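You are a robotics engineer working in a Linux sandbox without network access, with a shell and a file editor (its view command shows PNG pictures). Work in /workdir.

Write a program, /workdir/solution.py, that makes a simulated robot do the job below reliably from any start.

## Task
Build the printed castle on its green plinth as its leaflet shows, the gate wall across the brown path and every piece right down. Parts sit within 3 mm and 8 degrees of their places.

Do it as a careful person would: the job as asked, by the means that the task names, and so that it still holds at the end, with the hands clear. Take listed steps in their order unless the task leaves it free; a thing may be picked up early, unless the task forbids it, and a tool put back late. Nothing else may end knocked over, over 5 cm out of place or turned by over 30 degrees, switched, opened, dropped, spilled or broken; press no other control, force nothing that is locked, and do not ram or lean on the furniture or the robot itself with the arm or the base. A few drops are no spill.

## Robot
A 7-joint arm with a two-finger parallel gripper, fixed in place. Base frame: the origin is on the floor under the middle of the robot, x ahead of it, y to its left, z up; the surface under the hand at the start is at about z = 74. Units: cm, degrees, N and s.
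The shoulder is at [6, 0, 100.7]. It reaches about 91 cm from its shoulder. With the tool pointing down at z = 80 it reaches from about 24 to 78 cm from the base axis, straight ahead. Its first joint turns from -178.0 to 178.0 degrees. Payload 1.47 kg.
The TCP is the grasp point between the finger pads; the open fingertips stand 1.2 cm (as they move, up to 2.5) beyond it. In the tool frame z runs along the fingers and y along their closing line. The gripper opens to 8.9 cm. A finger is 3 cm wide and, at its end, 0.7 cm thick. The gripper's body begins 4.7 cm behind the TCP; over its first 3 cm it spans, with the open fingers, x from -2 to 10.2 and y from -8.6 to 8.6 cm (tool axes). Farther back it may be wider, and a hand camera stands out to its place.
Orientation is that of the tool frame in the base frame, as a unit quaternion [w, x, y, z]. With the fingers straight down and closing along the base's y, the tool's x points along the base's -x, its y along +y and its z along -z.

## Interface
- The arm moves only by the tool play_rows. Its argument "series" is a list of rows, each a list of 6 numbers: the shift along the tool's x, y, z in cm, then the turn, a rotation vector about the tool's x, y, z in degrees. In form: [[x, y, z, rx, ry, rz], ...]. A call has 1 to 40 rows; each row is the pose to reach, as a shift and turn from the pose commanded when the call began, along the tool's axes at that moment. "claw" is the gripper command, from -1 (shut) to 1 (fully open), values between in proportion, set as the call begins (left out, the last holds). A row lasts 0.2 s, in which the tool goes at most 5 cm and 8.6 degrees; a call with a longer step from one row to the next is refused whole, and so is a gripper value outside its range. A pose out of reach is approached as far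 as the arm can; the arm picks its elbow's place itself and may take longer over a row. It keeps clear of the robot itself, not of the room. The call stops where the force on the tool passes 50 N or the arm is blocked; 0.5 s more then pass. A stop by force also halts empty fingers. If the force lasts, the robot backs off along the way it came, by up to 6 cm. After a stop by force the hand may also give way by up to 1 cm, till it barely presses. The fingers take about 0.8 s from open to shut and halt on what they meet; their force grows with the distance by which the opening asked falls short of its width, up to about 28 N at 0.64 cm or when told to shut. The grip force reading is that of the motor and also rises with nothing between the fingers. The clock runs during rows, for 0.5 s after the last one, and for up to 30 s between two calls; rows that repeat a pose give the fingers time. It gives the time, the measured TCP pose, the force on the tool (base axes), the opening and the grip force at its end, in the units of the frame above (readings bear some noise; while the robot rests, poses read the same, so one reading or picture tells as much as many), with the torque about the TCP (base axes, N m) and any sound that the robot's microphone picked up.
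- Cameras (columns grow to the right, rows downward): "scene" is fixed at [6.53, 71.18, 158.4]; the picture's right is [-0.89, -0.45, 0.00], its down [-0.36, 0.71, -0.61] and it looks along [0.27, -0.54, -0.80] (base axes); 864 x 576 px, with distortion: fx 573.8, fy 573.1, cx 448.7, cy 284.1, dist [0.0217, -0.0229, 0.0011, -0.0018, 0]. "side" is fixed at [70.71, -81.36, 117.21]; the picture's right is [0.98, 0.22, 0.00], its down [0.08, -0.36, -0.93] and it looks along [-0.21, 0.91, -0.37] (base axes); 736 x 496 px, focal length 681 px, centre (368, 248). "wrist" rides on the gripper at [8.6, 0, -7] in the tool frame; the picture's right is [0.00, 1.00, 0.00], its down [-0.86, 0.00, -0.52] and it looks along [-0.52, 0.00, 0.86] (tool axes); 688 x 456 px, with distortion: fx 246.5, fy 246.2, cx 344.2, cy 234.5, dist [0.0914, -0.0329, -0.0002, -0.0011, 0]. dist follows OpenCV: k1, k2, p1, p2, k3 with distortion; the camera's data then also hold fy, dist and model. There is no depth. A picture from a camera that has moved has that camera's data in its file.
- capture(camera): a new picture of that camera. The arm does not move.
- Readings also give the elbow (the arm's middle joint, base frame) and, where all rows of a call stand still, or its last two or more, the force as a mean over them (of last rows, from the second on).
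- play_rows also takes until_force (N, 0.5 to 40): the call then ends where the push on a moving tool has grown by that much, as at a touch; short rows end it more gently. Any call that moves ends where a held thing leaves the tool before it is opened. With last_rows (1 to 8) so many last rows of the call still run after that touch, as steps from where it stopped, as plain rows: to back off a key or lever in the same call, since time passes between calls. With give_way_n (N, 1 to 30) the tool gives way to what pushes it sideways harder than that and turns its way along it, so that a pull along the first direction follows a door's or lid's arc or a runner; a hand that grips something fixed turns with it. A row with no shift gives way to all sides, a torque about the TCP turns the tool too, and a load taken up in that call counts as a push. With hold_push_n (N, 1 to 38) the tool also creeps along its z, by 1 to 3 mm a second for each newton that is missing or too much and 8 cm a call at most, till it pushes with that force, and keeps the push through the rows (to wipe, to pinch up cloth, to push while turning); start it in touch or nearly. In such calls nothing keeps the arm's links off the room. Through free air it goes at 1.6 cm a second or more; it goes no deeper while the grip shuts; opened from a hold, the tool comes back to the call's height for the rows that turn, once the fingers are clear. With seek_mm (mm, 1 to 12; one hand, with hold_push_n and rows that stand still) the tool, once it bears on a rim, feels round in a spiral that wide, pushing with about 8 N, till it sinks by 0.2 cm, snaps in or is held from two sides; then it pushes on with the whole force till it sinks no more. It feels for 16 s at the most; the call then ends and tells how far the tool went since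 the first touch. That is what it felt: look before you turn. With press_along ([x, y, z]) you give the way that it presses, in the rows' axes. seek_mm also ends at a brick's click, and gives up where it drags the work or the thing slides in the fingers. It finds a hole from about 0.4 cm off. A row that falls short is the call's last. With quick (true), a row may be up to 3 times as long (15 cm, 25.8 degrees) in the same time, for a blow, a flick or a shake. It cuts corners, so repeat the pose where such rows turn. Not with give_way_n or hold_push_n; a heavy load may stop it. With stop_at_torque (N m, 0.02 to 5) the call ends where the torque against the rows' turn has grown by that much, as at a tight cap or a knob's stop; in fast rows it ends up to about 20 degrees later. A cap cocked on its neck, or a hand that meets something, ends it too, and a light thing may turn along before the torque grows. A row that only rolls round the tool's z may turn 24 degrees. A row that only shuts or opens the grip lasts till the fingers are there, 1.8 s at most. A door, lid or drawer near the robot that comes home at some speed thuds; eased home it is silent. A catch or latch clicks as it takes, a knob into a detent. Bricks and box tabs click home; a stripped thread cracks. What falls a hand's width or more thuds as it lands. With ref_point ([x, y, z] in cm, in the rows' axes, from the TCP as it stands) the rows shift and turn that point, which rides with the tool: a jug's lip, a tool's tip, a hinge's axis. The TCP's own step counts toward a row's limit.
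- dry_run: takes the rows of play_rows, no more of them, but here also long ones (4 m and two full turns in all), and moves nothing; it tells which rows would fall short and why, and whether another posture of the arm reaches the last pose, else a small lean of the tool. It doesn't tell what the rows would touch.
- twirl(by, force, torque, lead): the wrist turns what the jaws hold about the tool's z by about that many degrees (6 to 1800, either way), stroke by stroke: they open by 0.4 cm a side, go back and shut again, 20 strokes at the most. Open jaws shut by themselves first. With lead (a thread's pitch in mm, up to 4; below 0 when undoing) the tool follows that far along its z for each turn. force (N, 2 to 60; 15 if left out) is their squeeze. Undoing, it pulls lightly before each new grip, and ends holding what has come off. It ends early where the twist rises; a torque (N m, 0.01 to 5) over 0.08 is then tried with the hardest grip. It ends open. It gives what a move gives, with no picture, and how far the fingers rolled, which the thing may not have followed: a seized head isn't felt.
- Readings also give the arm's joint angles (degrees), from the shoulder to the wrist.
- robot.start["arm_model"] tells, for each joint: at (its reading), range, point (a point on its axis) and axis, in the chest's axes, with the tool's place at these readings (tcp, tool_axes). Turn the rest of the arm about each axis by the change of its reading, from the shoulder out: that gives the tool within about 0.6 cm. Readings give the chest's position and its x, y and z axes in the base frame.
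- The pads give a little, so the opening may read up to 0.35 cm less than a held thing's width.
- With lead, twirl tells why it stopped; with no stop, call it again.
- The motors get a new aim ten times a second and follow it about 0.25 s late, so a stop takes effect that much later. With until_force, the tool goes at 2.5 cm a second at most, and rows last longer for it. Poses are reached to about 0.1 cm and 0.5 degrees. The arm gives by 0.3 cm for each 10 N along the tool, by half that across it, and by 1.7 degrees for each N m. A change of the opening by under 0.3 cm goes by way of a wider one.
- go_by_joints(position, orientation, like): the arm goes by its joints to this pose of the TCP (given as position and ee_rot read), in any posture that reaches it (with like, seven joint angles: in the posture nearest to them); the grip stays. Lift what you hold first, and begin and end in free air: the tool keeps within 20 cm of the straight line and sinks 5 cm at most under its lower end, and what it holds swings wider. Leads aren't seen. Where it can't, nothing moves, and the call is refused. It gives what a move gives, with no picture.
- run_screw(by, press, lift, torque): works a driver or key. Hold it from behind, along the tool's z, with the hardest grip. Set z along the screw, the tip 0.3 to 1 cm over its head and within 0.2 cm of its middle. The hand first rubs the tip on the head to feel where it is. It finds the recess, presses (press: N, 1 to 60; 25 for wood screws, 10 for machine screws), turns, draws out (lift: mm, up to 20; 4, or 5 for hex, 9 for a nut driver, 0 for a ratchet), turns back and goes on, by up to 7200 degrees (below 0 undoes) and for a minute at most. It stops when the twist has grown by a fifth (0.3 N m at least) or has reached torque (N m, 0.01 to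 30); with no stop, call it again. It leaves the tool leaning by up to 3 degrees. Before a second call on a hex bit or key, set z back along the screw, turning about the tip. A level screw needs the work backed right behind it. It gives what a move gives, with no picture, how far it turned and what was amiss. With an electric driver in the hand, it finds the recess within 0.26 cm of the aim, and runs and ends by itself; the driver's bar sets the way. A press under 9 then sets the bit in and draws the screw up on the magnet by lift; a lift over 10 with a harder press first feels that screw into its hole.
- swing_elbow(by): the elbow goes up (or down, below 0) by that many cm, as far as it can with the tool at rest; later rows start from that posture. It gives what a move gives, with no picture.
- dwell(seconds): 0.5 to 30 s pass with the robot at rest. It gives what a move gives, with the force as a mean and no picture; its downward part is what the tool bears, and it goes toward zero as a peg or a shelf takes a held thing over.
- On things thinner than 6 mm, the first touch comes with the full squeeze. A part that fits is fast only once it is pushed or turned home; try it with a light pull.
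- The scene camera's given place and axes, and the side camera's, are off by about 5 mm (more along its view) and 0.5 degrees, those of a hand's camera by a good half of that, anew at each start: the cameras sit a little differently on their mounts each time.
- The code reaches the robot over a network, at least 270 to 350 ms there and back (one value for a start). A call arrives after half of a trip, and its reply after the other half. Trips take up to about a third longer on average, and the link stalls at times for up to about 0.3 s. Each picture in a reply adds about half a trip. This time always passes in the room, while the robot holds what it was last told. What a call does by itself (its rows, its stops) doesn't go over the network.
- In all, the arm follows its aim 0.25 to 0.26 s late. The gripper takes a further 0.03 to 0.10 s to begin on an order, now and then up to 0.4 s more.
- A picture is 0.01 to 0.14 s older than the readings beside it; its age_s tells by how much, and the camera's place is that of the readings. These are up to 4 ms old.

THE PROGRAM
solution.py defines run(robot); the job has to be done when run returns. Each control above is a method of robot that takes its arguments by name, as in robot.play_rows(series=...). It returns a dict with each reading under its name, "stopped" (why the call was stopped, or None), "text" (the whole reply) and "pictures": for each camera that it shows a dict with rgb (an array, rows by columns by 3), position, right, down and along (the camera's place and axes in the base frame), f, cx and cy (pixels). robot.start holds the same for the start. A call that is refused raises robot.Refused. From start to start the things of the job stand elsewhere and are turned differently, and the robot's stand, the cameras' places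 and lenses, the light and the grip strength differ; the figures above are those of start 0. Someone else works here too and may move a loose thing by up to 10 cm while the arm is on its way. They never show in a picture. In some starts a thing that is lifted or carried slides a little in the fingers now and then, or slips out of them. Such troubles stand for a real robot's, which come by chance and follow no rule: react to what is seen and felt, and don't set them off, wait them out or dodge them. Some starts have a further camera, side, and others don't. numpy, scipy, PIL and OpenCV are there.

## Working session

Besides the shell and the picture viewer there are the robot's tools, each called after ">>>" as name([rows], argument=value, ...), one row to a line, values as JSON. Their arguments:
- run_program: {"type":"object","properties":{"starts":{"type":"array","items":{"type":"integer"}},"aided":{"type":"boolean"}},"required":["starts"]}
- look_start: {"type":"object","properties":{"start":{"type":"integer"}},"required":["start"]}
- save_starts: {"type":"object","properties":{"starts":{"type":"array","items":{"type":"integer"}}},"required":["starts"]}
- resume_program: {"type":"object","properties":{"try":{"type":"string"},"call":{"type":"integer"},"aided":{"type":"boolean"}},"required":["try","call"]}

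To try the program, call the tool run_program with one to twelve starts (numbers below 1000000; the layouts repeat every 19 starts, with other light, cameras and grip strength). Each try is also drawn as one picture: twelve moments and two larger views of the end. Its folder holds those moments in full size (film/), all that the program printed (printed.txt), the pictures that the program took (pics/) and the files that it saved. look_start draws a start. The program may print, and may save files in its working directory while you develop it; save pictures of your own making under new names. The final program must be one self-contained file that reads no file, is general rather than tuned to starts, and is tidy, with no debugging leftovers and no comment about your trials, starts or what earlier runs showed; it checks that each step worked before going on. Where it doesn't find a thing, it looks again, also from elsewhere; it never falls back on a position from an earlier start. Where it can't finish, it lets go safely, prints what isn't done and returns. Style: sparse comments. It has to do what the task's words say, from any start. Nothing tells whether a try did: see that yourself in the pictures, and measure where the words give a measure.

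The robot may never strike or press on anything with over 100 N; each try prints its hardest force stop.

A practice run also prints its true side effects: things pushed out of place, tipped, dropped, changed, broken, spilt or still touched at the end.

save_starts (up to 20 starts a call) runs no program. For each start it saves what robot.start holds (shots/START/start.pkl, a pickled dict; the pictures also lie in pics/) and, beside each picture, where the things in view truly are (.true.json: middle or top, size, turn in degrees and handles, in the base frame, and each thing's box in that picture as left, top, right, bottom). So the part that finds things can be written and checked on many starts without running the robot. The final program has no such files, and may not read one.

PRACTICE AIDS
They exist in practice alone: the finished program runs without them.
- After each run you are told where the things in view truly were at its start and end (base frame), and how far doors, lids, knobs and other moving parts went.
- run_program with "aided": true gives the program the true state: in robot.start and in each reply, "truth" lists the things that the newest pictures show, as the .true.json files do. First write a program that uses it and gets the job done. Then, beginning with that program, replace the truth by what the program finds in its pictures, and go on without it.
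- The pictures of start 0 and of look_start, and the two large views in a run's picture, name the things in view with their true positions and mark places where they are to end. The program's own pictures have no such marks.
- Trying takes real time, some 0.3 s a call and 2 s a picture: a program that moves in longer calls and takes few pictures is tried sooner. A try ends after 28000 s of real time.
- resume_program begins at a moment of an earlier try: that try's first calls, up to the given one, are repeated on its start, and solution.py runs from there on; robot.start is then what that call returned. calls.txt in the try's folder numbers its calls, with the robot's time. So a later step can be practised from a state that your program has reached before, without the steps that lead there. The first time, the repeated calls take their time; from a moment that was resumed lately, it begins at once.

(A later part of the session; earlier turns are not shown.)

```bash
cd /workdir; cat dev/src/e_arm.py dev/src/f_plan.py
```

```text
# ---------------------------------------------------------------- arm

class Trouble(Exception):
    """A step did not go as planned."""


class Slip(Trouble):
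    """The held part has left the fingers."""


class Kinematics:
    """The arm's joints in the posture with the elbow up."""

    def __init__(self, start):
        model = start["arm_model"]
        chest = Pose(np.array(start["chest axes"], float).T, start["chest position"])
        self.at = np.array(model["at"], float)
        self.range = np.array(model["range"], float) + [9, -9]
        self.range[3] = 34, self.range[3, 1] + 4  # neither stretched nor folded right up
        self.range[5, 0] = 8  # the wrist never straightens
        self.points = chest(model["point"])
        self.axes = np.array(model["axis"], float) @ chest.R.T
        self.axes /= np.linalg.norm(self.axes, axis=1)[:, None]
        self.tool = chest * Pose(np.array(model["tool_axes"], float).T, model["tcp"])
        self.shoulder = self.points[0]

    def forward(self, q):
        R, t, points, axes = np.eye(3), np.zeros(3), [], []
        for point, axis, turn in zip(self.points, self.axes, q - self.at):
            points.append(R @ point + t)
            axes.append(R @ axis)
            step = rot(axis * turn)
            t = t + R @ (point - step @ point)
            R = R @ step
        return Pose(R, t) * self.tool, np.array(points), np.array(axes)

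    def azimuth(self, point):
        return heading(point - self.shoulder)

    def solve(self, goal, seed=None):
        """Joint angles for a tool pose, with a margin to all limits, or None."""
        if seed is None:
            az = self.azimuth(goal.t - 24 * goal.R[:, 2])
            seed = [az, 10, 0, 100, 0, 70, wrap(az - tool_angles(goal.R)[0])]
        q = np.array(seed, float)
        free = [0, 1, 3, 4, 5, 6]
        for _ in range(25):
            pose, points, axes = self.forward(q)
            error = np.r_[goal.t - pose.t, 30 * cv2.Rodrigues(goal.R @ pose.R.T)[0].ravel()]
            if np.linalg.norm(error) < 0.1:
                return q if ((q > self.range[:, 0]) & (q < self.range[:, 1])).all() else None
            J = np.vstack([np.cross(axes, pose.t - points).T, 30 * axes.T])[:, free]
            step = np.degrees(np.linalg.solve(J.T @ J + np.eye(6), J.T @ error))
            q[free] += step * min(1.0, 30 / np.abs(step).max())
        return None


class Arm:
    def __init__(self, robot):
        self.robot = robot
        self.kin = Kinematics(robot.start)
        self.read(robot.start)

    def read(self, reply):
        w, x, y, z = reply["ee_rot"]
        self.pose = Pose(Rotation.from_quat([x, y, z, w]).as_matrix(), reply["position"])
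        self.joints = np.array(reply["joint angles"], float)
        self.opening = reply["opening"]
        self.force = np.array(reply["contact_force"], float)
        self.stopped = reply["stopped"]
        self.reply = reply

    def play(self, poses, opening=None, **options):
        """Runs through tool poses, one a row; returns why it stopped, or None."""
        if opening is not None:
            options["claw"] = float(np.clip(2 * opening / FULL_OPENING - 1, -1, 1))
        poses = list(poses)
        while poses:
            back = self.pose.inv()
            rows = []
            for pose in poses[:40]:
                step = back * pose
                turn = rotvec(step.R)
                if np.linalg.norm(turn) > 160:
                    break
                rows.append([float(v) for v in (*step.t, *turn)])
            goal, poses = poses[len(rows) - 1], poses[len(rows):]
            self.read(self.robot.play_rows(series=rows, **options))
            trace("play", len(rows), goal.t, self.pose.t - goal.t, options, self.reply)
            options.pop("claw", None)
            if self.stopped:
                if "left the tool" in self.stopped:
                    raise Slip("the part slipped out of the fingers")
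                return self.stopped
            miss = goal.inv() * self.pose
            if np.linalg.norm(miss.t) > 1.5 or np.linalg.norm(rotvec(miss.R)) > 5:
                return "fell short"
        return None

    def line(self, start, goal, step):
        turn = rotvec(goal.R @ start.R.T)
        count = int(max(1, np.ceil(np.linalg.norm(goal.t - start.t) / step),
                        np.ceil(np.linalg.norm(turn) / 7.8)))
        return [Pose(rot(turn * s) @ start.R, start.t + (goal.t - start.t) * s)
                for s in np.arange(1, count + 1) / count]

    def move(self, *goals, step=4.5, settle=1, **options):
        poses = [self.pose]
        for goal in goals:
            poses += self.line(poses[-1], goal, step)
        return self.play(poses[1:] + poses[-1:] * settle, **options)

    def grip(self, opening, rows=3):
        return self.play([self.pose] * rows, opening)

    def jump(self, goal):
        """Goes by the joints to a pose in free air, into the elbow-up posture."""
        q = self.kin.solve(goal)
        if q is None:
            return False
        x, y, z, w = Rotation.from_matrix(goal.R).as_quat()
        try:
            self.read(self.robot.go_by_joints(
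                position=[float(v) for v in goal.t], orientation=[float(v) for v in (w, x, y, z)],
                like=[float(v) for v in q]))
        except self.robot.Refused as why:
            trace("refused", why)
            return False
        trace("jump", goal.t, q, self.reply)
        return np.abs(self.joints - q).max() < 45


# ---------------------------------------------------------------- planning

TRAVEL_Z = TABLE_Z + 10.0  # clear of any loose part
RELEASE = 1.2  # how far the fingers open to let go


@dataclass(eq=False)
class Slot:
    """A place in the castle, in the plinth's frame; the path runs along -y."""
    kind: Kind
    pose: Pose
    gate: bool = False
    part: Part = None

    @property
    def name(self):
        return "gate wall" if self.gate else self.kind.name


def leaflet_steps():
    return ([Slot(TOWER, flat(x, y, 1.6)) for x, y in CORNERS]
            + [Slot(WALL, flat(*at)) for at in ((0, 7.5, 1.6), (-7.5, 0, 1.6, 90), (7.5, 0, 1.6, 90))]
            + [Slot(WALL, flat(0, -7.5, 1.6), gate=True), Slot(KEEP, flat(0, 0, 1.6))]
            + [Slot(BATTLEMENT, flat(x, y, 8.6)) for x, y in CORNERS]
            + [Slot(TURRET, flat(x, y, 10.1)) for x, y in CORNERS]
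            + [Slot(STOREY, flat(0, 0, 8.2)), Slot(ROOF, flat(0, 0, 11.9)), Slot(FLAG, flat(0, 0, 15.9))])


@dataclass
class Grasp:
    tool: Pose      # in the part's frame, as the hand comes down
    held: Pose      # the same once the fingers have shut and squared the part up
    width: float
    opening: float
    cost: float


def grip_pose(kind, yaw, pitch, tips, shift=0.0):
    R = tool_axes(yaw, pitch)
    pad = np.array([shift, 0, tips - 1.2 * R[2, 2] + 1.5 * abs(R[2, 0])])
    return Pose(R, pad - (finger_reach(kind.width) - 1.2) * R[:, 2])


@functools.cache
def building_grasps(kind):
    """Grasps with which a part can go straight into the castle."""
    grasps = []
    for yaw, pitch, (gap, cost) in itertools.product(
            np.arange(0, 360, kind.grip_period or 15), (0, -10, 10, -20, 20), ((2.2, 0), (1.2, 0.4))):
        tool = grip_pose(kind, yaw, pitch, kind.tips)
        grasps.append(Grasp(tool, tool, kind.width, kind.width + gap, cost + abs(pitch) / 8))
    return grasps


@functools.cache
def fetching_grasps(kind):
    """Grasps, also leaning and skewed ones, to bring an awkwardly placed part nearer."""
    grasps = []
    skews = (0, -15, 15, -30, 30) if kind.grip_period else (0,)
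    rolls = (0, -15, 15, -30, 30) if kind is WALL else (0,)
    shifts = (0, -3, 3) if kind is WALL else (0,)
    for yaw, pitch, skew, roll, shift in itertools.product(
            np.arange(0, 360, kind.grip_period or 15), range(-40, 60, 10), skews, rolls, shifts):
        tips = kind.tips + abs(roll) / 30
        held = grip_pose(kind, yaw, pitch, tips, shift)
        pivot = Pose(None, [shift, -np.sign(roll) * kind.width / 2, 0])
        tool = pivot * Pose(rot_z(skew) @ rot([roll, 0, 0])) * pivot.inv() * held
        opening = min(kind.width + 1.8 + abs(skew) / 14 + abs(roll) / 6, FULL_OPENING)
        cost = abs(pitch) / 25 + abs(skew) / 12 + abs(roll) / 10 + abs(shift) / 3
        grasps.append(Grasp(tool, held, kind.width, opening, cost))
    return grasps


def box_gap(tool, boxes, points):
    """The least distance of points from boxes that ride with the tool."""
    local = tool.local(points)
    local = local[((local > boxes[:, 0].min(0) - 3) & (local < boxes[:, 1].max(0) + 3)).all(1), None]
    if not len(local):
        return 3.0
    outside = np.maximum(boxes[:, 0] - local, local - boxes[:, 1]).clip(0)
    return min(3.0, float(np.sqrt((outside ** 2).sum(2).min())))


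def lowest(tool, boxes):
    up = tool.R[2]
    return tool.t[2] + np.minimum(boxes[:, 0] * up, boxes[:, 1] * up).sum(1).min()


def skins(parts):
    return np.vstack([part.skin for part in parts] + [np.zeros((0, 3))])


def crowding(gap, least):
    return np.inf if gap < least else 3 * max(0.0, 1.2 - gap) + 0.1 * (3 - gap)


def cheapest(items, *stages):
    """Yields (cost, *item), cheap ones first; each stage adds a cost and runs only when needed."""
    heap = [(cost + 0.3 * len(stages), n, 0, item) for n, (cost, item) in enumerate(items)]
    heapq.heapify(heap)
    while heap:
        cost, n, stage, item = heapq.heappop(heap)
        if stage == len(stages):
            yield cost, *item
        else:
            cost += stages[stage](*item) - 0.3
            if cost < np.inf:
                heapq.heappush(heap, (cost, n, stage + 1, item))


class Planner:
    """Chooses grasps and ways that the arm reaches and that touch nothing."""

    def __init__(self, kin):
        self.kin = kin
        self.tall = np.zeros((0, 3))
        self.clutter = np.zeros((0, 3))
        self.summit = np.zeros(3)

    def reaches(self, tool, seed=None):
        if np.linalg.norm(tool.t - 24 * tool.R[:, 2] - self.kin.shoulder) > 78:
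            return None
        q = self.kin.solve(tool, seed)
        if q is not None and len(self.tall):
            joints = self.kin.forward(q)[1]
            forearm = np.linspace(joints[3], joints[5], 8)
            if np.linalg.norm(forearm[:, None] - self.tall, axis=2).min() < 8:
                return None
        return q

    def strain(self, tool, top):
        """What it costs the arm to work at a pose and to rise from it to the height top."""
        q = self.reaches(tool)
        if q is None or self.reaches(tool.at_height(max(top, tool.t[2] + 3)), q) is None:
            return np.inf
        return (q[6] / 170) ** 4 + abs(q[6]) / 400 + max(0, 45 - q[3]) / 8 + max(0, q[3] - 160) / 8

    def pick_cost(self, part, grasp, points):
        tool = part.pose * grasp.tool
        boxes = hand_boxes(grasp.opening, grasp.width)
        if lowest(tool, boxes) < TABLE_Z + 0.12 or lowest(tool, boxes[4:5]) < TABLE_Z + 0.8:
            return np.inf
        cost = crowding(box_gap(tool, boxes, points), 0.3)
        if cost == np.inf or box_gap(tool, hand_boxes(grasp.opening), part.skin) < 0.3:
            return np.inf
        cost += 2 * max(0, 0.8 - box_gap(tool, boxes, self.clutter))
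        return cost + self.strain(tool, TABLE_Z + 14)

    def place_cost(self, tool, width, points):
        boxes = hand_boxes(min(width + RELEASE, FULL_OPENING), width)
        cost = crowding(box_gap(tool, boxes, points), 0.1)
        return cost if cost == np.inf else cost + self.strain(tool, max(tool.t[2] + 8, TABLE_Z + 16))

    def polar(self, tool):
        yaw, pitch = tool_angles(tool.R)
        azimuth = self.kin.azimuth(tool.t)
        radius = np.linalg.norm((tool.t - self.kin.shoulder)[:2])
        return np.r_[azimuth, radius, tool.t[2], wrap(yaw - azimuth), pitch,
                     rotvec(tool_axes(yaw, pitch).T @ tool.R)]

    def from_polar(self, azimuth, radius, z, yaw, pitch, *rest):
        return Pose(tool_axes(azimuth + yaw, pitch) @ rot(rest or (0, 0, 0)),
                    self.kin.shoulder * [1, 1, 0] + along(azimuth, radius) + UP * z)

    def lifted(self, tool, boxes):
        """The pose raised, if need be, over the loose parts and the castle."""
        distance = np.linalg.norm((tool.t - self.summit)[:2])
        floor = np.interp(distance, (21, 31), (max(self.summit[2] + 2.5, TRAVEL_Z), TRAVEL_Z))
        return tool.raised(max(0, floor - lowest(tool, boxes)))

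    def route(self, start, goal, boxes):
        """Poses from start to goal, round the robot and over everything; None if there is no way."""
        a, b = self.polar(start), self.polar(goal)
        length = np.linalg.norm([np.radians(b[0] - a[0]) * max(a[1], b[1]), *(b - a)[1:3]])
        turn = np.linalg.norm([b[0] + b[3] - a[0] - a[3], *(b - a)[4:]])
        for pull, rise in ((0, 0), (0.3, 0), (0.6, 0), (1, 0), (1, 8), (1, 16)):
            count = int(max(length / 3.8, turn / 7.2, 9 * bool(pull))) + 1
            poses, q = [], None
            for share in np.arange(1, count) / count:
                point, bow = a + (b - a) * share, min(1, 3 * share, 3 - 3 * share)
                point[[1, 4]] += pull * bow * ((46, 0) - point[[1, 4]])
                pose = self.lifted(self.from_polar(*point), boxes).raised(rise * bow)
                q = self.reaches(pose, q)
                if q is None or box_gap(pose, boxes, self.tall) < 0.3 + 1.7 * bow:
                    break
                poses.append(pose)
            else:
                return poses + [goal]
        return None

    def lookout(self, point, turn, distance=25):
        """A pose from which the hand camera looks at a point, or None."""
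        boxes = hand_boxes(FULL_OPENING)
        for pitch, further in itertools.product((0, 15, -15, 30, -30, 45), (0, 6)):
            R = tool_axes(self.kin.azimuth(point) + turn, pitch)
            tool = self.lifted(Pose(R, point - R @ HAND_CAMERA(UP * (distance + further))), boxes)
            if self.strain(tool, 0) < 2 and box_gap(tool, boxes, self.tall) > 2.5:
                return tool
        return None
```

```bash
cd /workdir; cat dev/src/g_scene.py dev/src/h_build.py
```

```text
# ---------------------------------------------------------------- looking

BENCH = np.array([[-15.0, -70.0], [105.0, 95.0]])
SURVEY_Z = 106.0
CARRY_STEP = 2.2  # cm a row with a part in the hand


class Scene:
    """What is where on the bench, kept up to date by the hand camera."""

    def __init__(self, robot):
        self.robot = robot
        self.arm = Arm(robot)
        self.planner = Planner(self.arm.kin)
        self.mount = Pose()
        self.slots = leaflet_steps()
        self.plinth = None
        self.fixed = []
        self.loose = []
        self.spots = np.zeros((0, 3))
        self.held = None
        self.in_hand = None  # the held part's pose in the tool frame
        self.in_sight = None  # the same as its edges alone give it

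    @property
    def castle(self):
        return [part for part in (self.plinth, *(slot.part for slot in self.slots)) if part]

    @property
    def things(self):
        return self.castle + self.loose + self.fixed

    def missing(self):
        counts = collections.Counter(slot.kind for slot in self.slots if not slot.part)
        return counts - collections.Counter(part.kind for part in (*self.loose, self.held) if part)

    def look(self):
        picture = self.robot.capture(camera="wrist")["pictures"]["wrist"]
        view = View(picture, self.arm.opening, self.mount)
        self.arm.pose = view.tool
        if self.held:
            self.held.pose = view.tool * self.in_hand
        trace("look", view.tool)
        return view

    def load(self):
        """The hand and what it holds, as boxes in the tool frame."""
        if not self.held:
            return hand_boxes(FULL_OPENING, 2.0)
        corners = self.in_hand(self.held.kind.shape.corners)
        return np.concatenate([hand_boxes(self.arm.opening), [[corners.min(0), corners.max(0)]]])

    def travel(self, goal, opening=None):
        """Goes straight up, over everything, and straight down to the goal."""
        arm, planner, boxes = self.arm, self.planner, self.load()
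        if self.plinth:
            planner.summit = np.r_[self.plinth.pose.t[:2], skins(self.castle)[:, 2].max()]
        up, over = planner.lifted(arm.pose, boxes), planner.lifted(goal, boxes)
        route = planner.route(up, over, boxes)
        if route is None:
            raise Trouble("there is no free way")
        if up.t[2] > arm.pose.t[2] + 0.5:
            route = [arm.pose.raised(0.5), up, up] + route
        if self.held:
            why = arm.move(*route, over, step=CARRY_STEP)
        elif len(route) > 3:
            why = arm.move(*route[:3], settle=0) or arm.move(*route[3:], over, opening=opening)
        else:
            why = arm.move(*route, over, opening=opening)
        if not why and over.t[2] > goal.t[2] + 0.1:
            why = arm.move(goal, step=2.5)
        if why:
            raise Trouble(f"the arm stopped on its way ({why})")
        if abs(arm.joints[2]) > 30 and goal.t[2] > TRAVEL_Z:
            arm.read(self.robot.swing_elbow(by=15))
            trace("swing", arm.reply)

    def views_from(self, poses):
        views = []
        for pose in poses:
            if pose is not None:
                try:
                    self.travel(pose, FULL_OPENING)
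                    views.append(self.look())
                except Trouble as trouble:
                    trace("skipped", trouble)
        return views

    def sweep(self, first, last, offset=0.0):
        """Pictures of the bench between two azimuths, near and far."""
        at = self.planner.from_polar
        return self.views_from(
            [at(azimuth + offset, 39, SURVEY_Z, 0, 10) for azimuth in np.arange(first, last + 1, 25)]
            + [at(azimuth + offset, 60, SURVEY_Z, 0, 31) for azimuth in np.arange(last - 5, first, -17.5)])

    def look_round(self, point, turns=(-110, 0, 110)):
        turns = sorted(turns, reverse=bool(self.planner.polar(self.arm.pose)[3] > 0))
        return self.views_from([self.planner.lookout(point, turn) for turn in turns])

    def take_stock(self, views, area=BENCH):
        """Looks in the views for the parts that aren't accounted for."""
        for part in find(self.missing(), views, area, self.things):
            self.loose.append(part)
            trace("found", part.kind.name, part.pose)
        for part in self.loose:
            if part.kind is WALL:
                warmth = door_warmth(part, nearest_views(part, views, 12), self.things)
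                part.door = part.door if warmth is None else warmth

    def survey(self):
        arm = self.arm
        arm.move(arm.pose.at_height(max(arm.pose.t[2], SURVEY_Z + 2)))
        azimuth = arm.kin.azimuth(arm.pose.t)
        if not any(arm.jump(self.planner.from_polar(azimuth + turn, radius, SURVEY_Z + 2, 0, 0))
                   for turn in (0, 20, -20) for radius in (42, 50)):
            raise Trouble("the arm can't take up its working posture")
        views = self.sweep(-50, 100)
        self.plinth = find_plinth(views, BENCH)
        if not self.plinth:
            views += self.sweep(-100, 150, 10)
            self.plinth = find_plinth(views, BENCH)
        if not self.plinth:
            raise Trouble("the plinth isn't to be seen")
        self.mount, _ = calibrate(self.plinth, views, [])
        self.fixed = [part for part in [find_leaflet(views, BENCH, [self.plinth])] if part]
        self.planner.tall = skins(self.fixed)
        self.take_stock(views)
        views += self.look_round(self.plinth.pose.t)
        self.mount, edges = calibrate(self.plinth, views[-3:] + nearest_views(self.plinth, views[:-3], 8), self.things)
        trace("mount", self.mount.t, rotvec(self.mount.R), edges, self.plinth.pose)
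        turn = path_side(self.plinth, nearest_views(self.plinth, views, 8), self.things)
        if turn is None:
            raise Trouble("the path isn't to be seen")
        self.plinth.pose = self.plinth.pose * Pose(rot_z(turn))
        for view in views:
            view.camera = view.reading * self.mount
        self.take_stock(views)
        for part in self.loose:
            if part.kind is TURRET:
                face_windows(part, nearest_views(part, views, 8))
        self.spots, self.planner.clutter = ground(views, BENCH, self.things)

    def find_again(self, point):
        """Looks for what is missing, first round a point, then all over the bench."""
        views = self.look_round(point)
        self.take_stock(views, point[:2] + np.array([[-18], [18]]))
        if self.missing():
            self.take_stock(views + self.sweep(-50, 100, 8))

    def confirm(self, part, views, span=0.5):
        """Measures a loose part anew; False if it isn't there."""
        probe = Part(part.kind, part.pose)
        others = [other for other in (*self.things, self.held) if other and other is not part]
        edges = locate(probe, views, others, span)
        trace("confirm", part.kind.name, edges, probe.pose.t - part.pose.t, wrap(probe.pose.yaw - part.pose.yaw))
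        if edges < 0.5:
            return False
        part.pose = Pose(part.pose.R, probe.pose.t) if part.kind is TURRET else probe.pose
        return True

    def measure_castle(self, views):
        others = [*self.loose, *self.fixed] + [self.held] * bool(self.held)
        motion, edges, points = fit(self.castle, views, others, (0.5, 0.5, 0, 0, 0, 3), self.plinth.pose)
        trace("castle", self.plinth.pose, edges, points)
        return edges > 0.4

    def sight_held(self, view, start):
        """The held part's pose in the tool frame, searched for round start."""
        pads = view.tool * Pose(rot([90, 0, 0]), UP * (finger_reach(self.arm.opening) - 1.2))
        probe = Part(self.held.kind, view.tool * start)
        scan(probe, [view], [], 1.2, 16, pads)
        spin = 0 if probe.kind is TURRET else 3
        edges = best_fit(probe, [view.tool * start, probe.pose], [view], [], (0.5, 0.5, 0.1, 1, spin, 5), pads)
        moved = view.tool.inv() * probe.pose * start.inv()
        trace("held", probe.kind.name, edges, (view.tool.inv() * probe.pose).t - start.t, rotvec(moved.R), "SLID" * int(np.linalg.norm(moved.t) > 0.2))
        return view.tool.inv() * probe.pose

    def measure_held(self, view):
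        """Follows the held part if it has slid in the fingers."""
        seen = self.sight_held(view, self.in_sight)
        self.in_hand = seen * self.in_sight.inv() * self.in_hand
        self.in_sight = seen
        self.held.pose = view.tool * self.in_hand


# ---------------------------------------------------------------- building

class Builder(Scene):
    def points_near(self, point, apart=None, things=None):
        points = skins(thing for thing in things or self.things if thing is not apart)
        return points[np.linalg.norm(points - point, axis=1) < 36]

    def seating(self, slot, held, points):
        """The cheapest of a part's equal poses in its slot, as (cost, pose in the plinth's frame)."""
        places = [slot.pose * Pose(rot_z(angle)) for angle in np.arange(0, 360, slot.kind.period)]
        return min(((self.planner.place_cost(self.plinth.pose * place * held, slot.kind.width, points), place)
                    for place in places), key=lambda option: option[0])

    def direct_grasp(self, slot, parts, apart=None):
        """The best part and grasp with which to fill a slot at one go, or None."""
        near = {part: self.points_near(part.middle, apart or part) for part in parts}
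        at_seat = {part: self.points_near(self.plinth.pose(slot.pose.t), apart or part) for part in parts}
        items = [(grasp.cost + np.linalg.norm(part.middle - self.plinth.middle) / 8, (part, grasp))
                 for part in parts for grasp in building_grasps(slot.kind)]
        return next(cheapest(items, lambda part, grasp: self.planner.pick_cost(part, grasp, near[part]),
                             lambda part, grasp: self.seating(slot, grasp.held, at_seat[part])[0]), None)

    def choices(self, slot):
        return [part for part in self.loose if part.kind is slot.kind and (part.door > 0.18) == slot.gate]

    def pick(self, part, grasp):
        arm, name = self.arm, part.kind.name
        tool = part.pose * grasp.tool
        clear = part.skin[:, 2].max() + 2.5 - lowest(tool, hand_boxes(grasp.opening, grasp.width))
        self.travel(tool.raised(clear), grasp.opening)
        if not self.confirm(part, [self.look()]):
            self.loose.remove(part)
            self.find_again(part.pose.t)
            raise Trouble(f"the {name} wasn't where it had been")
        tool = part.pose * grasp.tool
        if np.linalg.norm((tool.t - arm.pose.t)[:2]) > 0.3:
            arm.move(tool.raised(clear))
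        if arm.move(tool, until_force=5):
            raise Trouble(f"the hand met something on its way down to the {name}")
        if not self.confirm(part, [self.look()]):
            raise Trouble(f"the {name} isn't between the fingers")
        trace("miss", (part.pose * grasp.tool).local(arm.pose.t))
        before = arm.pose.inv() * part.pose
        arm.grip(0.0)
        if not grasp.width - 0.6 < arm.opening < grasp.width + 0.4:
            arm.grip(grasp.opening)
            raise Trouble(f"the fingers didn't get hold of the {name}")
        self.loose.remove(part)
        self.held = part
        self.in_hand = grasp.held.inv().shifted((before.t - grasp.tool.inv().t) * [1, 0, 1])
        view = self.look()
        frame = Pose(rot_z(tool_angles(view.tool.R)[0]), part.middle)
        spin = 0 if part.kind is TURRET else 3
        motion, edges, _ = fit([part], [view], [], (0.2, 0.05, 0.02, 0.3, 0.3, spin), frame, (3, 3) + FINE)
        trace("gripped", edges, (view.tool.inv() * part.pose).t - self.in_hand.t, rotvec(motion.R))
        self.in_hand = view.tool.inv() * part.pose
        self.in_sight = self.sight_held(view, self.in_hand)

    def release(self):
        self.arm.grip(min(self.arm.opening + RELEASE, FULL_OPENING))
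        self.held = None

    def seat(self, slot):
        arm, part, kind = self.arm, self.held, slot.kind
        _, place = self.seating(slot, self.in_hand.inv(), self.points_near(self.plinth.pose(slot.pose.t)))

        def goal():
            return self.plinth.pose * place * self.in_hand.inv()

        def measure(views):
            self.measure_held(views[-1])
            self.measure_castle(views)
            error = (self.plinth.pose * place).inv() * part.pose
            trace("error", error.t, rotvec(error.R))
            return error

        self.planner.summit = np.r_[self.plinth.pose.t[:2], skins(self.castle)[:, 2].max()]
        self.travel(self.planner.lifted(goal().raised(kind.depth + 2.5), self.load()))
        above = self.look()
        measure([above])
        for attempt in range(3):
            for _ in range(4):
                arm.move(goal().raised(kind.depth + 0.4), step=CARRY_STEP)
                error = measure([above, self.look()])
                if np.hypot(*error.t[:2]) < 0.08 and np.linalg.norm(rotvec(error.R)) < 1.0:
                    break
            for force in (4, 8, 12):
                arm.move(goal().raised(-0.1 - 0.03 * force), until_force=force)
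                trace("push", force, arm.pose.t - goal().t, arm.force)
                if arm.pose.t[2] - goal().t[2] < 0.12:
                    break
            error = measure([above, self.look()])
            trace("seated", slot.name, error.t, rotvec(error.R), force)
            if error.t[2] < 0.25:
                break
        else:
            raise SystemExit("stuck")
        self.release()
        part.pose = self.plinth.pose * place
        slot.part = part

    def set_downs(self, part, grasp, rest):
        """Poses at roomy spots at which the hand can set a part down in a resting pose."""
        planner = self.planner
        points = skins(thing for thing in self.things if thing is not part)
        room = cKDTree(points[:, :2]).query(self.spots[:, :2])[0] - part.kind.shape.radius
        radius = np.linalg.norm((self.spots - planner.kin.shoulder)[:, :2], axis=1)
        costs = abs(radius - 50) / 6 - np.minimum(room, 5) + np.linalg.norm(self.spots - part.pose.t, axis=1) / 30
        costs[room < 1] = np.inf
        items = []
        while len(items) < 200 and costs.min() < np.inf:
            spot = self.spots[costs.argmin()]
            items += [(costs.min(), (flat(*spot, yaw) * rest,)) for yaw in range(0, 360, 20)]
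            costs[np.linalg.norm(self.spots - spot, axis=1) < 5] = np.inf
        return cheapest(items, lambda pose: planner.place_cost(pose * grasp.held, grasp.width, points))

    def put_down(self, pose):
        part = self.held
        self.travel((pose * self.in_hand.inv()).raised(1.5))
        self.measure_held(self.look())
        self.arm.move((pose * self.in_hand.inv()).raised(-0.3), until_force=2)
        part.pose = Pose(pose.R, (self.arm.pose * self.in_hand).t).at_height(pose.t[2])
        self.release()
        self.loose.append(part)

    def fetching(self, parts, things=None):
        near = {part: self.points_near(part.middle, part, things) for part in parts}
        items = [(grasp.cost, (part, grasp)) for part in parts for grasp in fetching_grasps(part.kind)]
        return cheapest(items, lambda part, grasp: self.planner.pick_cost(part, grasp, near[part]))

    def fetch(self, slot, parts):
        """Moves one of the parts to a spot from which it can go into the castle."""
        for _, part, grasp in itertools.islice(self.fetching(parts), 6):
            for _, pose in itertools.islice(self.set_downs(part, grasp, Pose()), 12):
                if self.direct_grasp(slot, [Part(part.kind, pose)], part):
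                    trace("stage", slot.name, tool_angles(grasp.held.R), pose)
                    self.pick(part, grasp)
                    return self.put_down(pose)
        raise Trouble(f"the {slot.name} can't be gripped")

    def hemmed_in(self):
        """A loose part that the growing castle would put out of reach, with its slot, or None."""
        for part in self.loose:
            if np.linalg.norm(part.middle - self.plinth.middle) < 32:
                index = max(n for n, slot in enumerate(self.slots) if slot.kind is part.kind)
                coming = [Part(slot.kind, self.plinth.pose * slot.pose) for slot in self.slots[:index]]
                now, later = (next(self.fetching([part], [self.plinth, *self.fixed, *more]), [np.inf])[0]
                              for more in (self.castle, coming))
                if later > max(now + 2, 4.5):
                    return self.slots[index], [part]
        return None

    def fill(self, slot):
        parts = self.choices(slot)
        if not parts:
            self.find_again(self.plinth.pose.t)
            raise Trouble(f"there is no {slot.name} to be seen")
        if slot is self.slots[0] and (awkward := self.hemmed_in()):
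            return self.fetch(*awkward)
        plan = self.direct_grasp(slot, parts)
        if not plan:
            return self.fetch(slot, parts)
        cost, part, grasp = plan
        trace("STEP", slot.name, cost, part.pose, tool_angles(grasp.held.R), grasp.opening)
        self.pick(part, grasp)
        self.seat(slot)

    def build(self):
        if not self.plinth:
            self.survey()
        for slot in self.slots:
            for _ in range(0 if slot.part else 5):
                dump(self)
                try:
                    self.fill(slot)
                except Slip:
                    trace("TROUBLE slip", self.held.kind.name, self.arm.pose * self.in_hand)
                    point = self.arm.pose.at_height(TABLE_Z).t
                    self.held = None
                    self.look()
                    views = self.look_round(point)
                    self.take_stock(views, point[:2] + np.array([[-18], [18]]))
                    if self.missing():
                        dump(self)
                        raise SystemExit("dropped")
                except Trouble as trouble:
                    trace("TROUBLE", trouble)
                    if self.held:
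                        raise
                if slot.part:
                    break
            if not slot.part:
                raise Trouble(f"the {slot.name} isn't in place")
        dump(self)
        self.look_round(self.plinth.pose.t)


def run(robot):
    builder = Builder(robot)
    restore(builder)
    try:
        builder.build()
    except (Trouble, SystemExit) as trouble:
        print("Not done:", trouble)
```

```bash
cd /workdir; cat dev/lib.py dev/trace.py dev/tr.sh dev/sum.sh; ls runs; ls runs/011_start5 | head -30
```

```text
import glob, pickle, json, time, sys, os
for _f in sorted(glob.glob('/workdir/dev/src/[a-y]_*.py')): exec(compile(open(_f).read(), _f, 'exec'))
def trace(*a): pass
np.set_printoptions(suppress=True, linewidth=200, precision=2)
TK = {'castle plinth': PLINTH, 'round tower': TOWER, 'tower battlement': BATTLEMENT, 'pointed turret': TURRET, 'plain wall': WALL}
def truth(start):
    out = {}
    for f in glob.glob(f'/workdir/shots/{start % 19}/pics/*.true.json'):
        for t in json.load(open(f))['things']:
            if t['name'] in TK: out[tuple(t['centre'])] = Part(TK[t['name']], flat(*t['centre'][:2], 74, t['yaw']))
    return list(out.values())
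def overlay(v, parts, sc=2):
    im = cv2.resize(np.clip(v.rgb[..., ::-1], 0, 255).astype(np.uint8), None, fx=sc, fy=sc, interpolation=cv2.INTER_CUBIC)
    for p in parts:
        if p.kind.name == 'hand':
            m = cv2.resize(v.cover([p]).astype(np.uint8), None, fx=sc, fy=sc, interpolation=0)
            cv2.drawContours(im, cv2.findContours(m, cv2.RETR_LIST, 1)[0], -1, (0, 255, 255), 1)
            continue
        W, _ = edge_points(p, v, [v.hand] + [q for q in parts if q is not p and q.kind.name != 'hand'])
        for q in v.project(W): cv2.circle(im, tuple(np.round(((q + .5) * sc - .5) * 16).astype(int).tolist()), 10, (255, 0, 255), -1, cv2.LINE_AA, 4)
    return im
KN = {k.name: k for k in (PLINTH, TOWER, WALL, KEEP, BATTLEMENT, TURRET, STOREY, ROOF, FLAG, LEAFLET)}
def load6(s):
    R, t, P = pickle.load(open('/workdir/dev/cal.pkl', 'rb'))[s]
    L = pickle.load(open(f'/workdir/runs/006_start{s}/log.pkl', 'rb'))
    return [View(l['pic'], 8.87, Pose(R, t)) for l in L], [Part(KN[n], Pose(R, t)) for n, R, t in P]
PAL = dict(timber=(200, 0, 200), wood=(40, 60, 80), grey=(140, 140, 140), white=(255, 255, 255), cream=(255, 200, 255), blue=(255, 60, 0), red=(0, 0, 255), yellow=(0, 255, 255), green=(0, 170, 0), brown=(0, 120, 255))
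def classes(v): return sum(m[..., None] / 255 * np.array(PAL[k]) for k, m in v.colours.items()).astype(np.uint8)
def montage(ims, cols, name='m1'):
    ims = list(ims); H = max(i.shape[0] for i in ims); W = max(i.shape[1] for i in ims)
    ims = [cv2.copyMakeBorder(i, 0, H - i.shape[0], 0, W - i.shape[1], 0) for i in ims]
    while len(ims) % cols: ims.append(ims[0] * 0)
    cv2.imwrite(f'/workdir/v/{name}.png', np.vstack([np.hstack(ims[i:i + cols]) for i in range(0, len(ims), cols)]))
def pic(f):
    d = json.load(open(f[:-4] + '.json')); d['rgb'] = cv2.imread(f)[..., ::-1]; return d
def load7(s, mount=None):
    return [View(pic(f), 8.87, mount or Pose()) for f in sorted(glob.glob(f'/workdir/runs/007_start{s}/pics/*_wrist.png'))[1:]]
AREA = np.array([[-15., -70], [105, 95]])
COUNTS = {TOWER: 4, WALL: 4, KEEP: 1, BATTLEMENT: 4, TURRET: 4, STOREY: 1, ROOF: 1, FLAG: 1}
def found7(s):
    R, t, P = pickle.load(open(f'/workdir/dev/found{s}.pkl', 'rb'))
    return load7(s, Pose(R, t)), [Part(KN[n], Pose(R_, t_)) for n, R_, t_ in P]
def crop(v, im, point, r=50, sc=1):
    u, w = (v.project(np.reshape(point, (1, 3)))[0] * sc).astype(int); r = int(r * sc)
    return cv2.copyMakeBorder(im, r, r, r, r, 0)[w:w + 2 * r, u:u + 2 * r]

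_t = open('/workdir/dev/trace.py').read(); exec(_t[_t.index('_STATE = None'):]); _pickle = pickle
class FakeRobot:
    def __init__(self, s): self.start = pickle.load(open(f'/workdir/shots/{s % 19}/start.pkl', 'rb'))
def state(run, t=None):
    global _STATE
    f = sorted(glob.glob(f'/workdir/runs/{run}/state_*.pkl'))[-1] if t is None else f'/workdir/runs/{run}/state_{t:04d}.pkl'
    _STATE = pickle.load(open(f, 'rb'))
    r = FakeRobot(int(run.split('start')[1])); r.start.update(_STATE['start'])
    b = Builder(r); restore(b); return b
import pickle as _pickle, time as _time
_T0 = _time.time()
def _fmt(a):
    if isinstance(a, dict) and "ee_rot" in a:
        extra = [l for l in a["text"].split("\n") if not l.startswith(("time", "position", "ee_rot", "contact_force", "torque", "opening", "gripper_force", "joint", "elbow", "chest"))]
        return "t=%.1f F=%s op=%.2f g=%.0f q=%s stop=%s %s" % (a["time"], a["contact_force"], a["opening"], a["gripper_force"], np.round(a["joint angles"]).astype(int).tolist(), a["stopped"], extra or "")
    if isinstance(a, Pose):
        return "<%.2f %.2f %.2f yaw %.1f tilt %.1f>" % (*a.t, a.yaw, a.tilt)
    if isinstance(a, np.ndarray):
        return str(np.round(a.astype(float), 2).tolist())
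    if isinstance(a, (float, np.floating)):
        return "%.2f" % a
    if isinstance(a, (list, tuple)):
        return "[" + " ".join(_fmt(x) for x in a) + "]"
    return str(a)
_LOG = []
def trace(*args):
    if args[0] == "pickle":
        _pickle.dump(args[2], open(args[1] + ".pkl", "wb"))
        return
    with open("trace.txt", "a") as f:
        print("%4.0f" % (_time.time() - _T0), *[_fmt(a) for a in args], file=f)



_STATE = None
_KN = {k.name: k for k in (PLINTH, TOWER, WALL, KEEP, BATTLEMENT, TURRET, STOREY, ROOF, FLAG, LEAFLET)}
def _enc(p):
    return p and (p.kind.name, p.pose.R.tolist(), p.pose.t.tolist(), float(p.door))
def _dec(e):
    return e and Part(_KN[e[0]], Pose(np.array(e[1]), e[2]), e[3])
def dump(b):
    state = dict(time=b.arm.reply["time"], mount=(b.mount.R.tolist(), b.mount.t.tolist()), plinth=_enc(b.plinth), fixed=[_enc(p) for p in b.fixed],
                 loose=[_enc(p) for p in b.loose], slots=[_enc(s.part) for s in b.slots], spots=b.spots.round(1).tolist(),
                 clutter=b.planner.clutter.round(1).tolist(), start={k: b.robot.start[k] for k in ("arm_model", "chest axes", "chest position")})
    _pickle.dump(state, open("state_%04d.pkl" % state["time"], "wb"))
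    trace("dump", "%04d" % state["time"])
def restore(b):
    s = _STATE
    if s:
        b.mount = Pose(np.array(s["mount"][0]), s["mount"][1]); b.plinth = _dec(s["plinth"]); b.fixed = [_dec(e) for e in s["fixed"]]
        b.loose = [_dec(e) for e in s["loose"]]; b.spots = np.array(s["spots"]); b.planner.clutter = np.array(s["clutter"]).reshape(-1, 3)
        for slot, e in zip(b.slots, s["slots"]): slot.part = _dec(e)
        b.planner.tall = skins(b.fixed)
#!/bin/bash
# usage: tr.sh run_start [from-pattern]
grep -v "candidate\| found " /workdir/runs/$1/trace.txt | sed 's/the commanded pose is now the measured one//; s/stop=None//' | awk -v p="${2:-mount}" '$0~p{f=1} f' | cut -c1-${W:-220}
#!/bin/bash
# usage: sum.sh run  -> notable events per start
for d in /workdir/runs/$1_start*; do echo "== $(basename $d)"; grep "TROUBLE\|SLID\|stage\|NOTE" $d/trace.txt | cut -c1-${W:-140} | awk '{k=$0; sub(/^ *[0-9]+ /,"",k); if(k!=p) print; p=k}'; done
002_start0
003_start0
004_start0
005_start0
006_start1
006_start13
006_start14
006_start16
006_start3
006_start4
006_start8
006_start9
007_start0
007_start1
007_start2
007_start3
007_start4
007_start5
007_start6
007_start7
007_start8
007_start9
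008_start0
008_start1
008_start5
009_start0
009_start2
009_start3
009_start4
009_start5
009_start6
009_start7
009_start8
010_start3
011_start0
011_start10
011_start12
011_start3
011_start4
011_start5
011_start7
011_start8
calls.txt
film
film.png
pics
printed.txt
solution.py
state_0102.pkl
state_0132.pkl
state_0159.pkl
state_0191.pkl
state_0219.pkl
state_0247.pkl
state_0280.pkl
state_0313.pkl
state_0346.pkl
state_0393.pkl
state_0422.pkl
state_0451.pkl
state_0479.pkl
state_0509.pkl
state_0537.pkl
state_0565.pkl
state_0600.pkl
state_0629.pkl
state_0660.pkl
state_0698.pkl
state_0735.pkl
state_0763.pkl
state_0796.pkl
trace.txt
```

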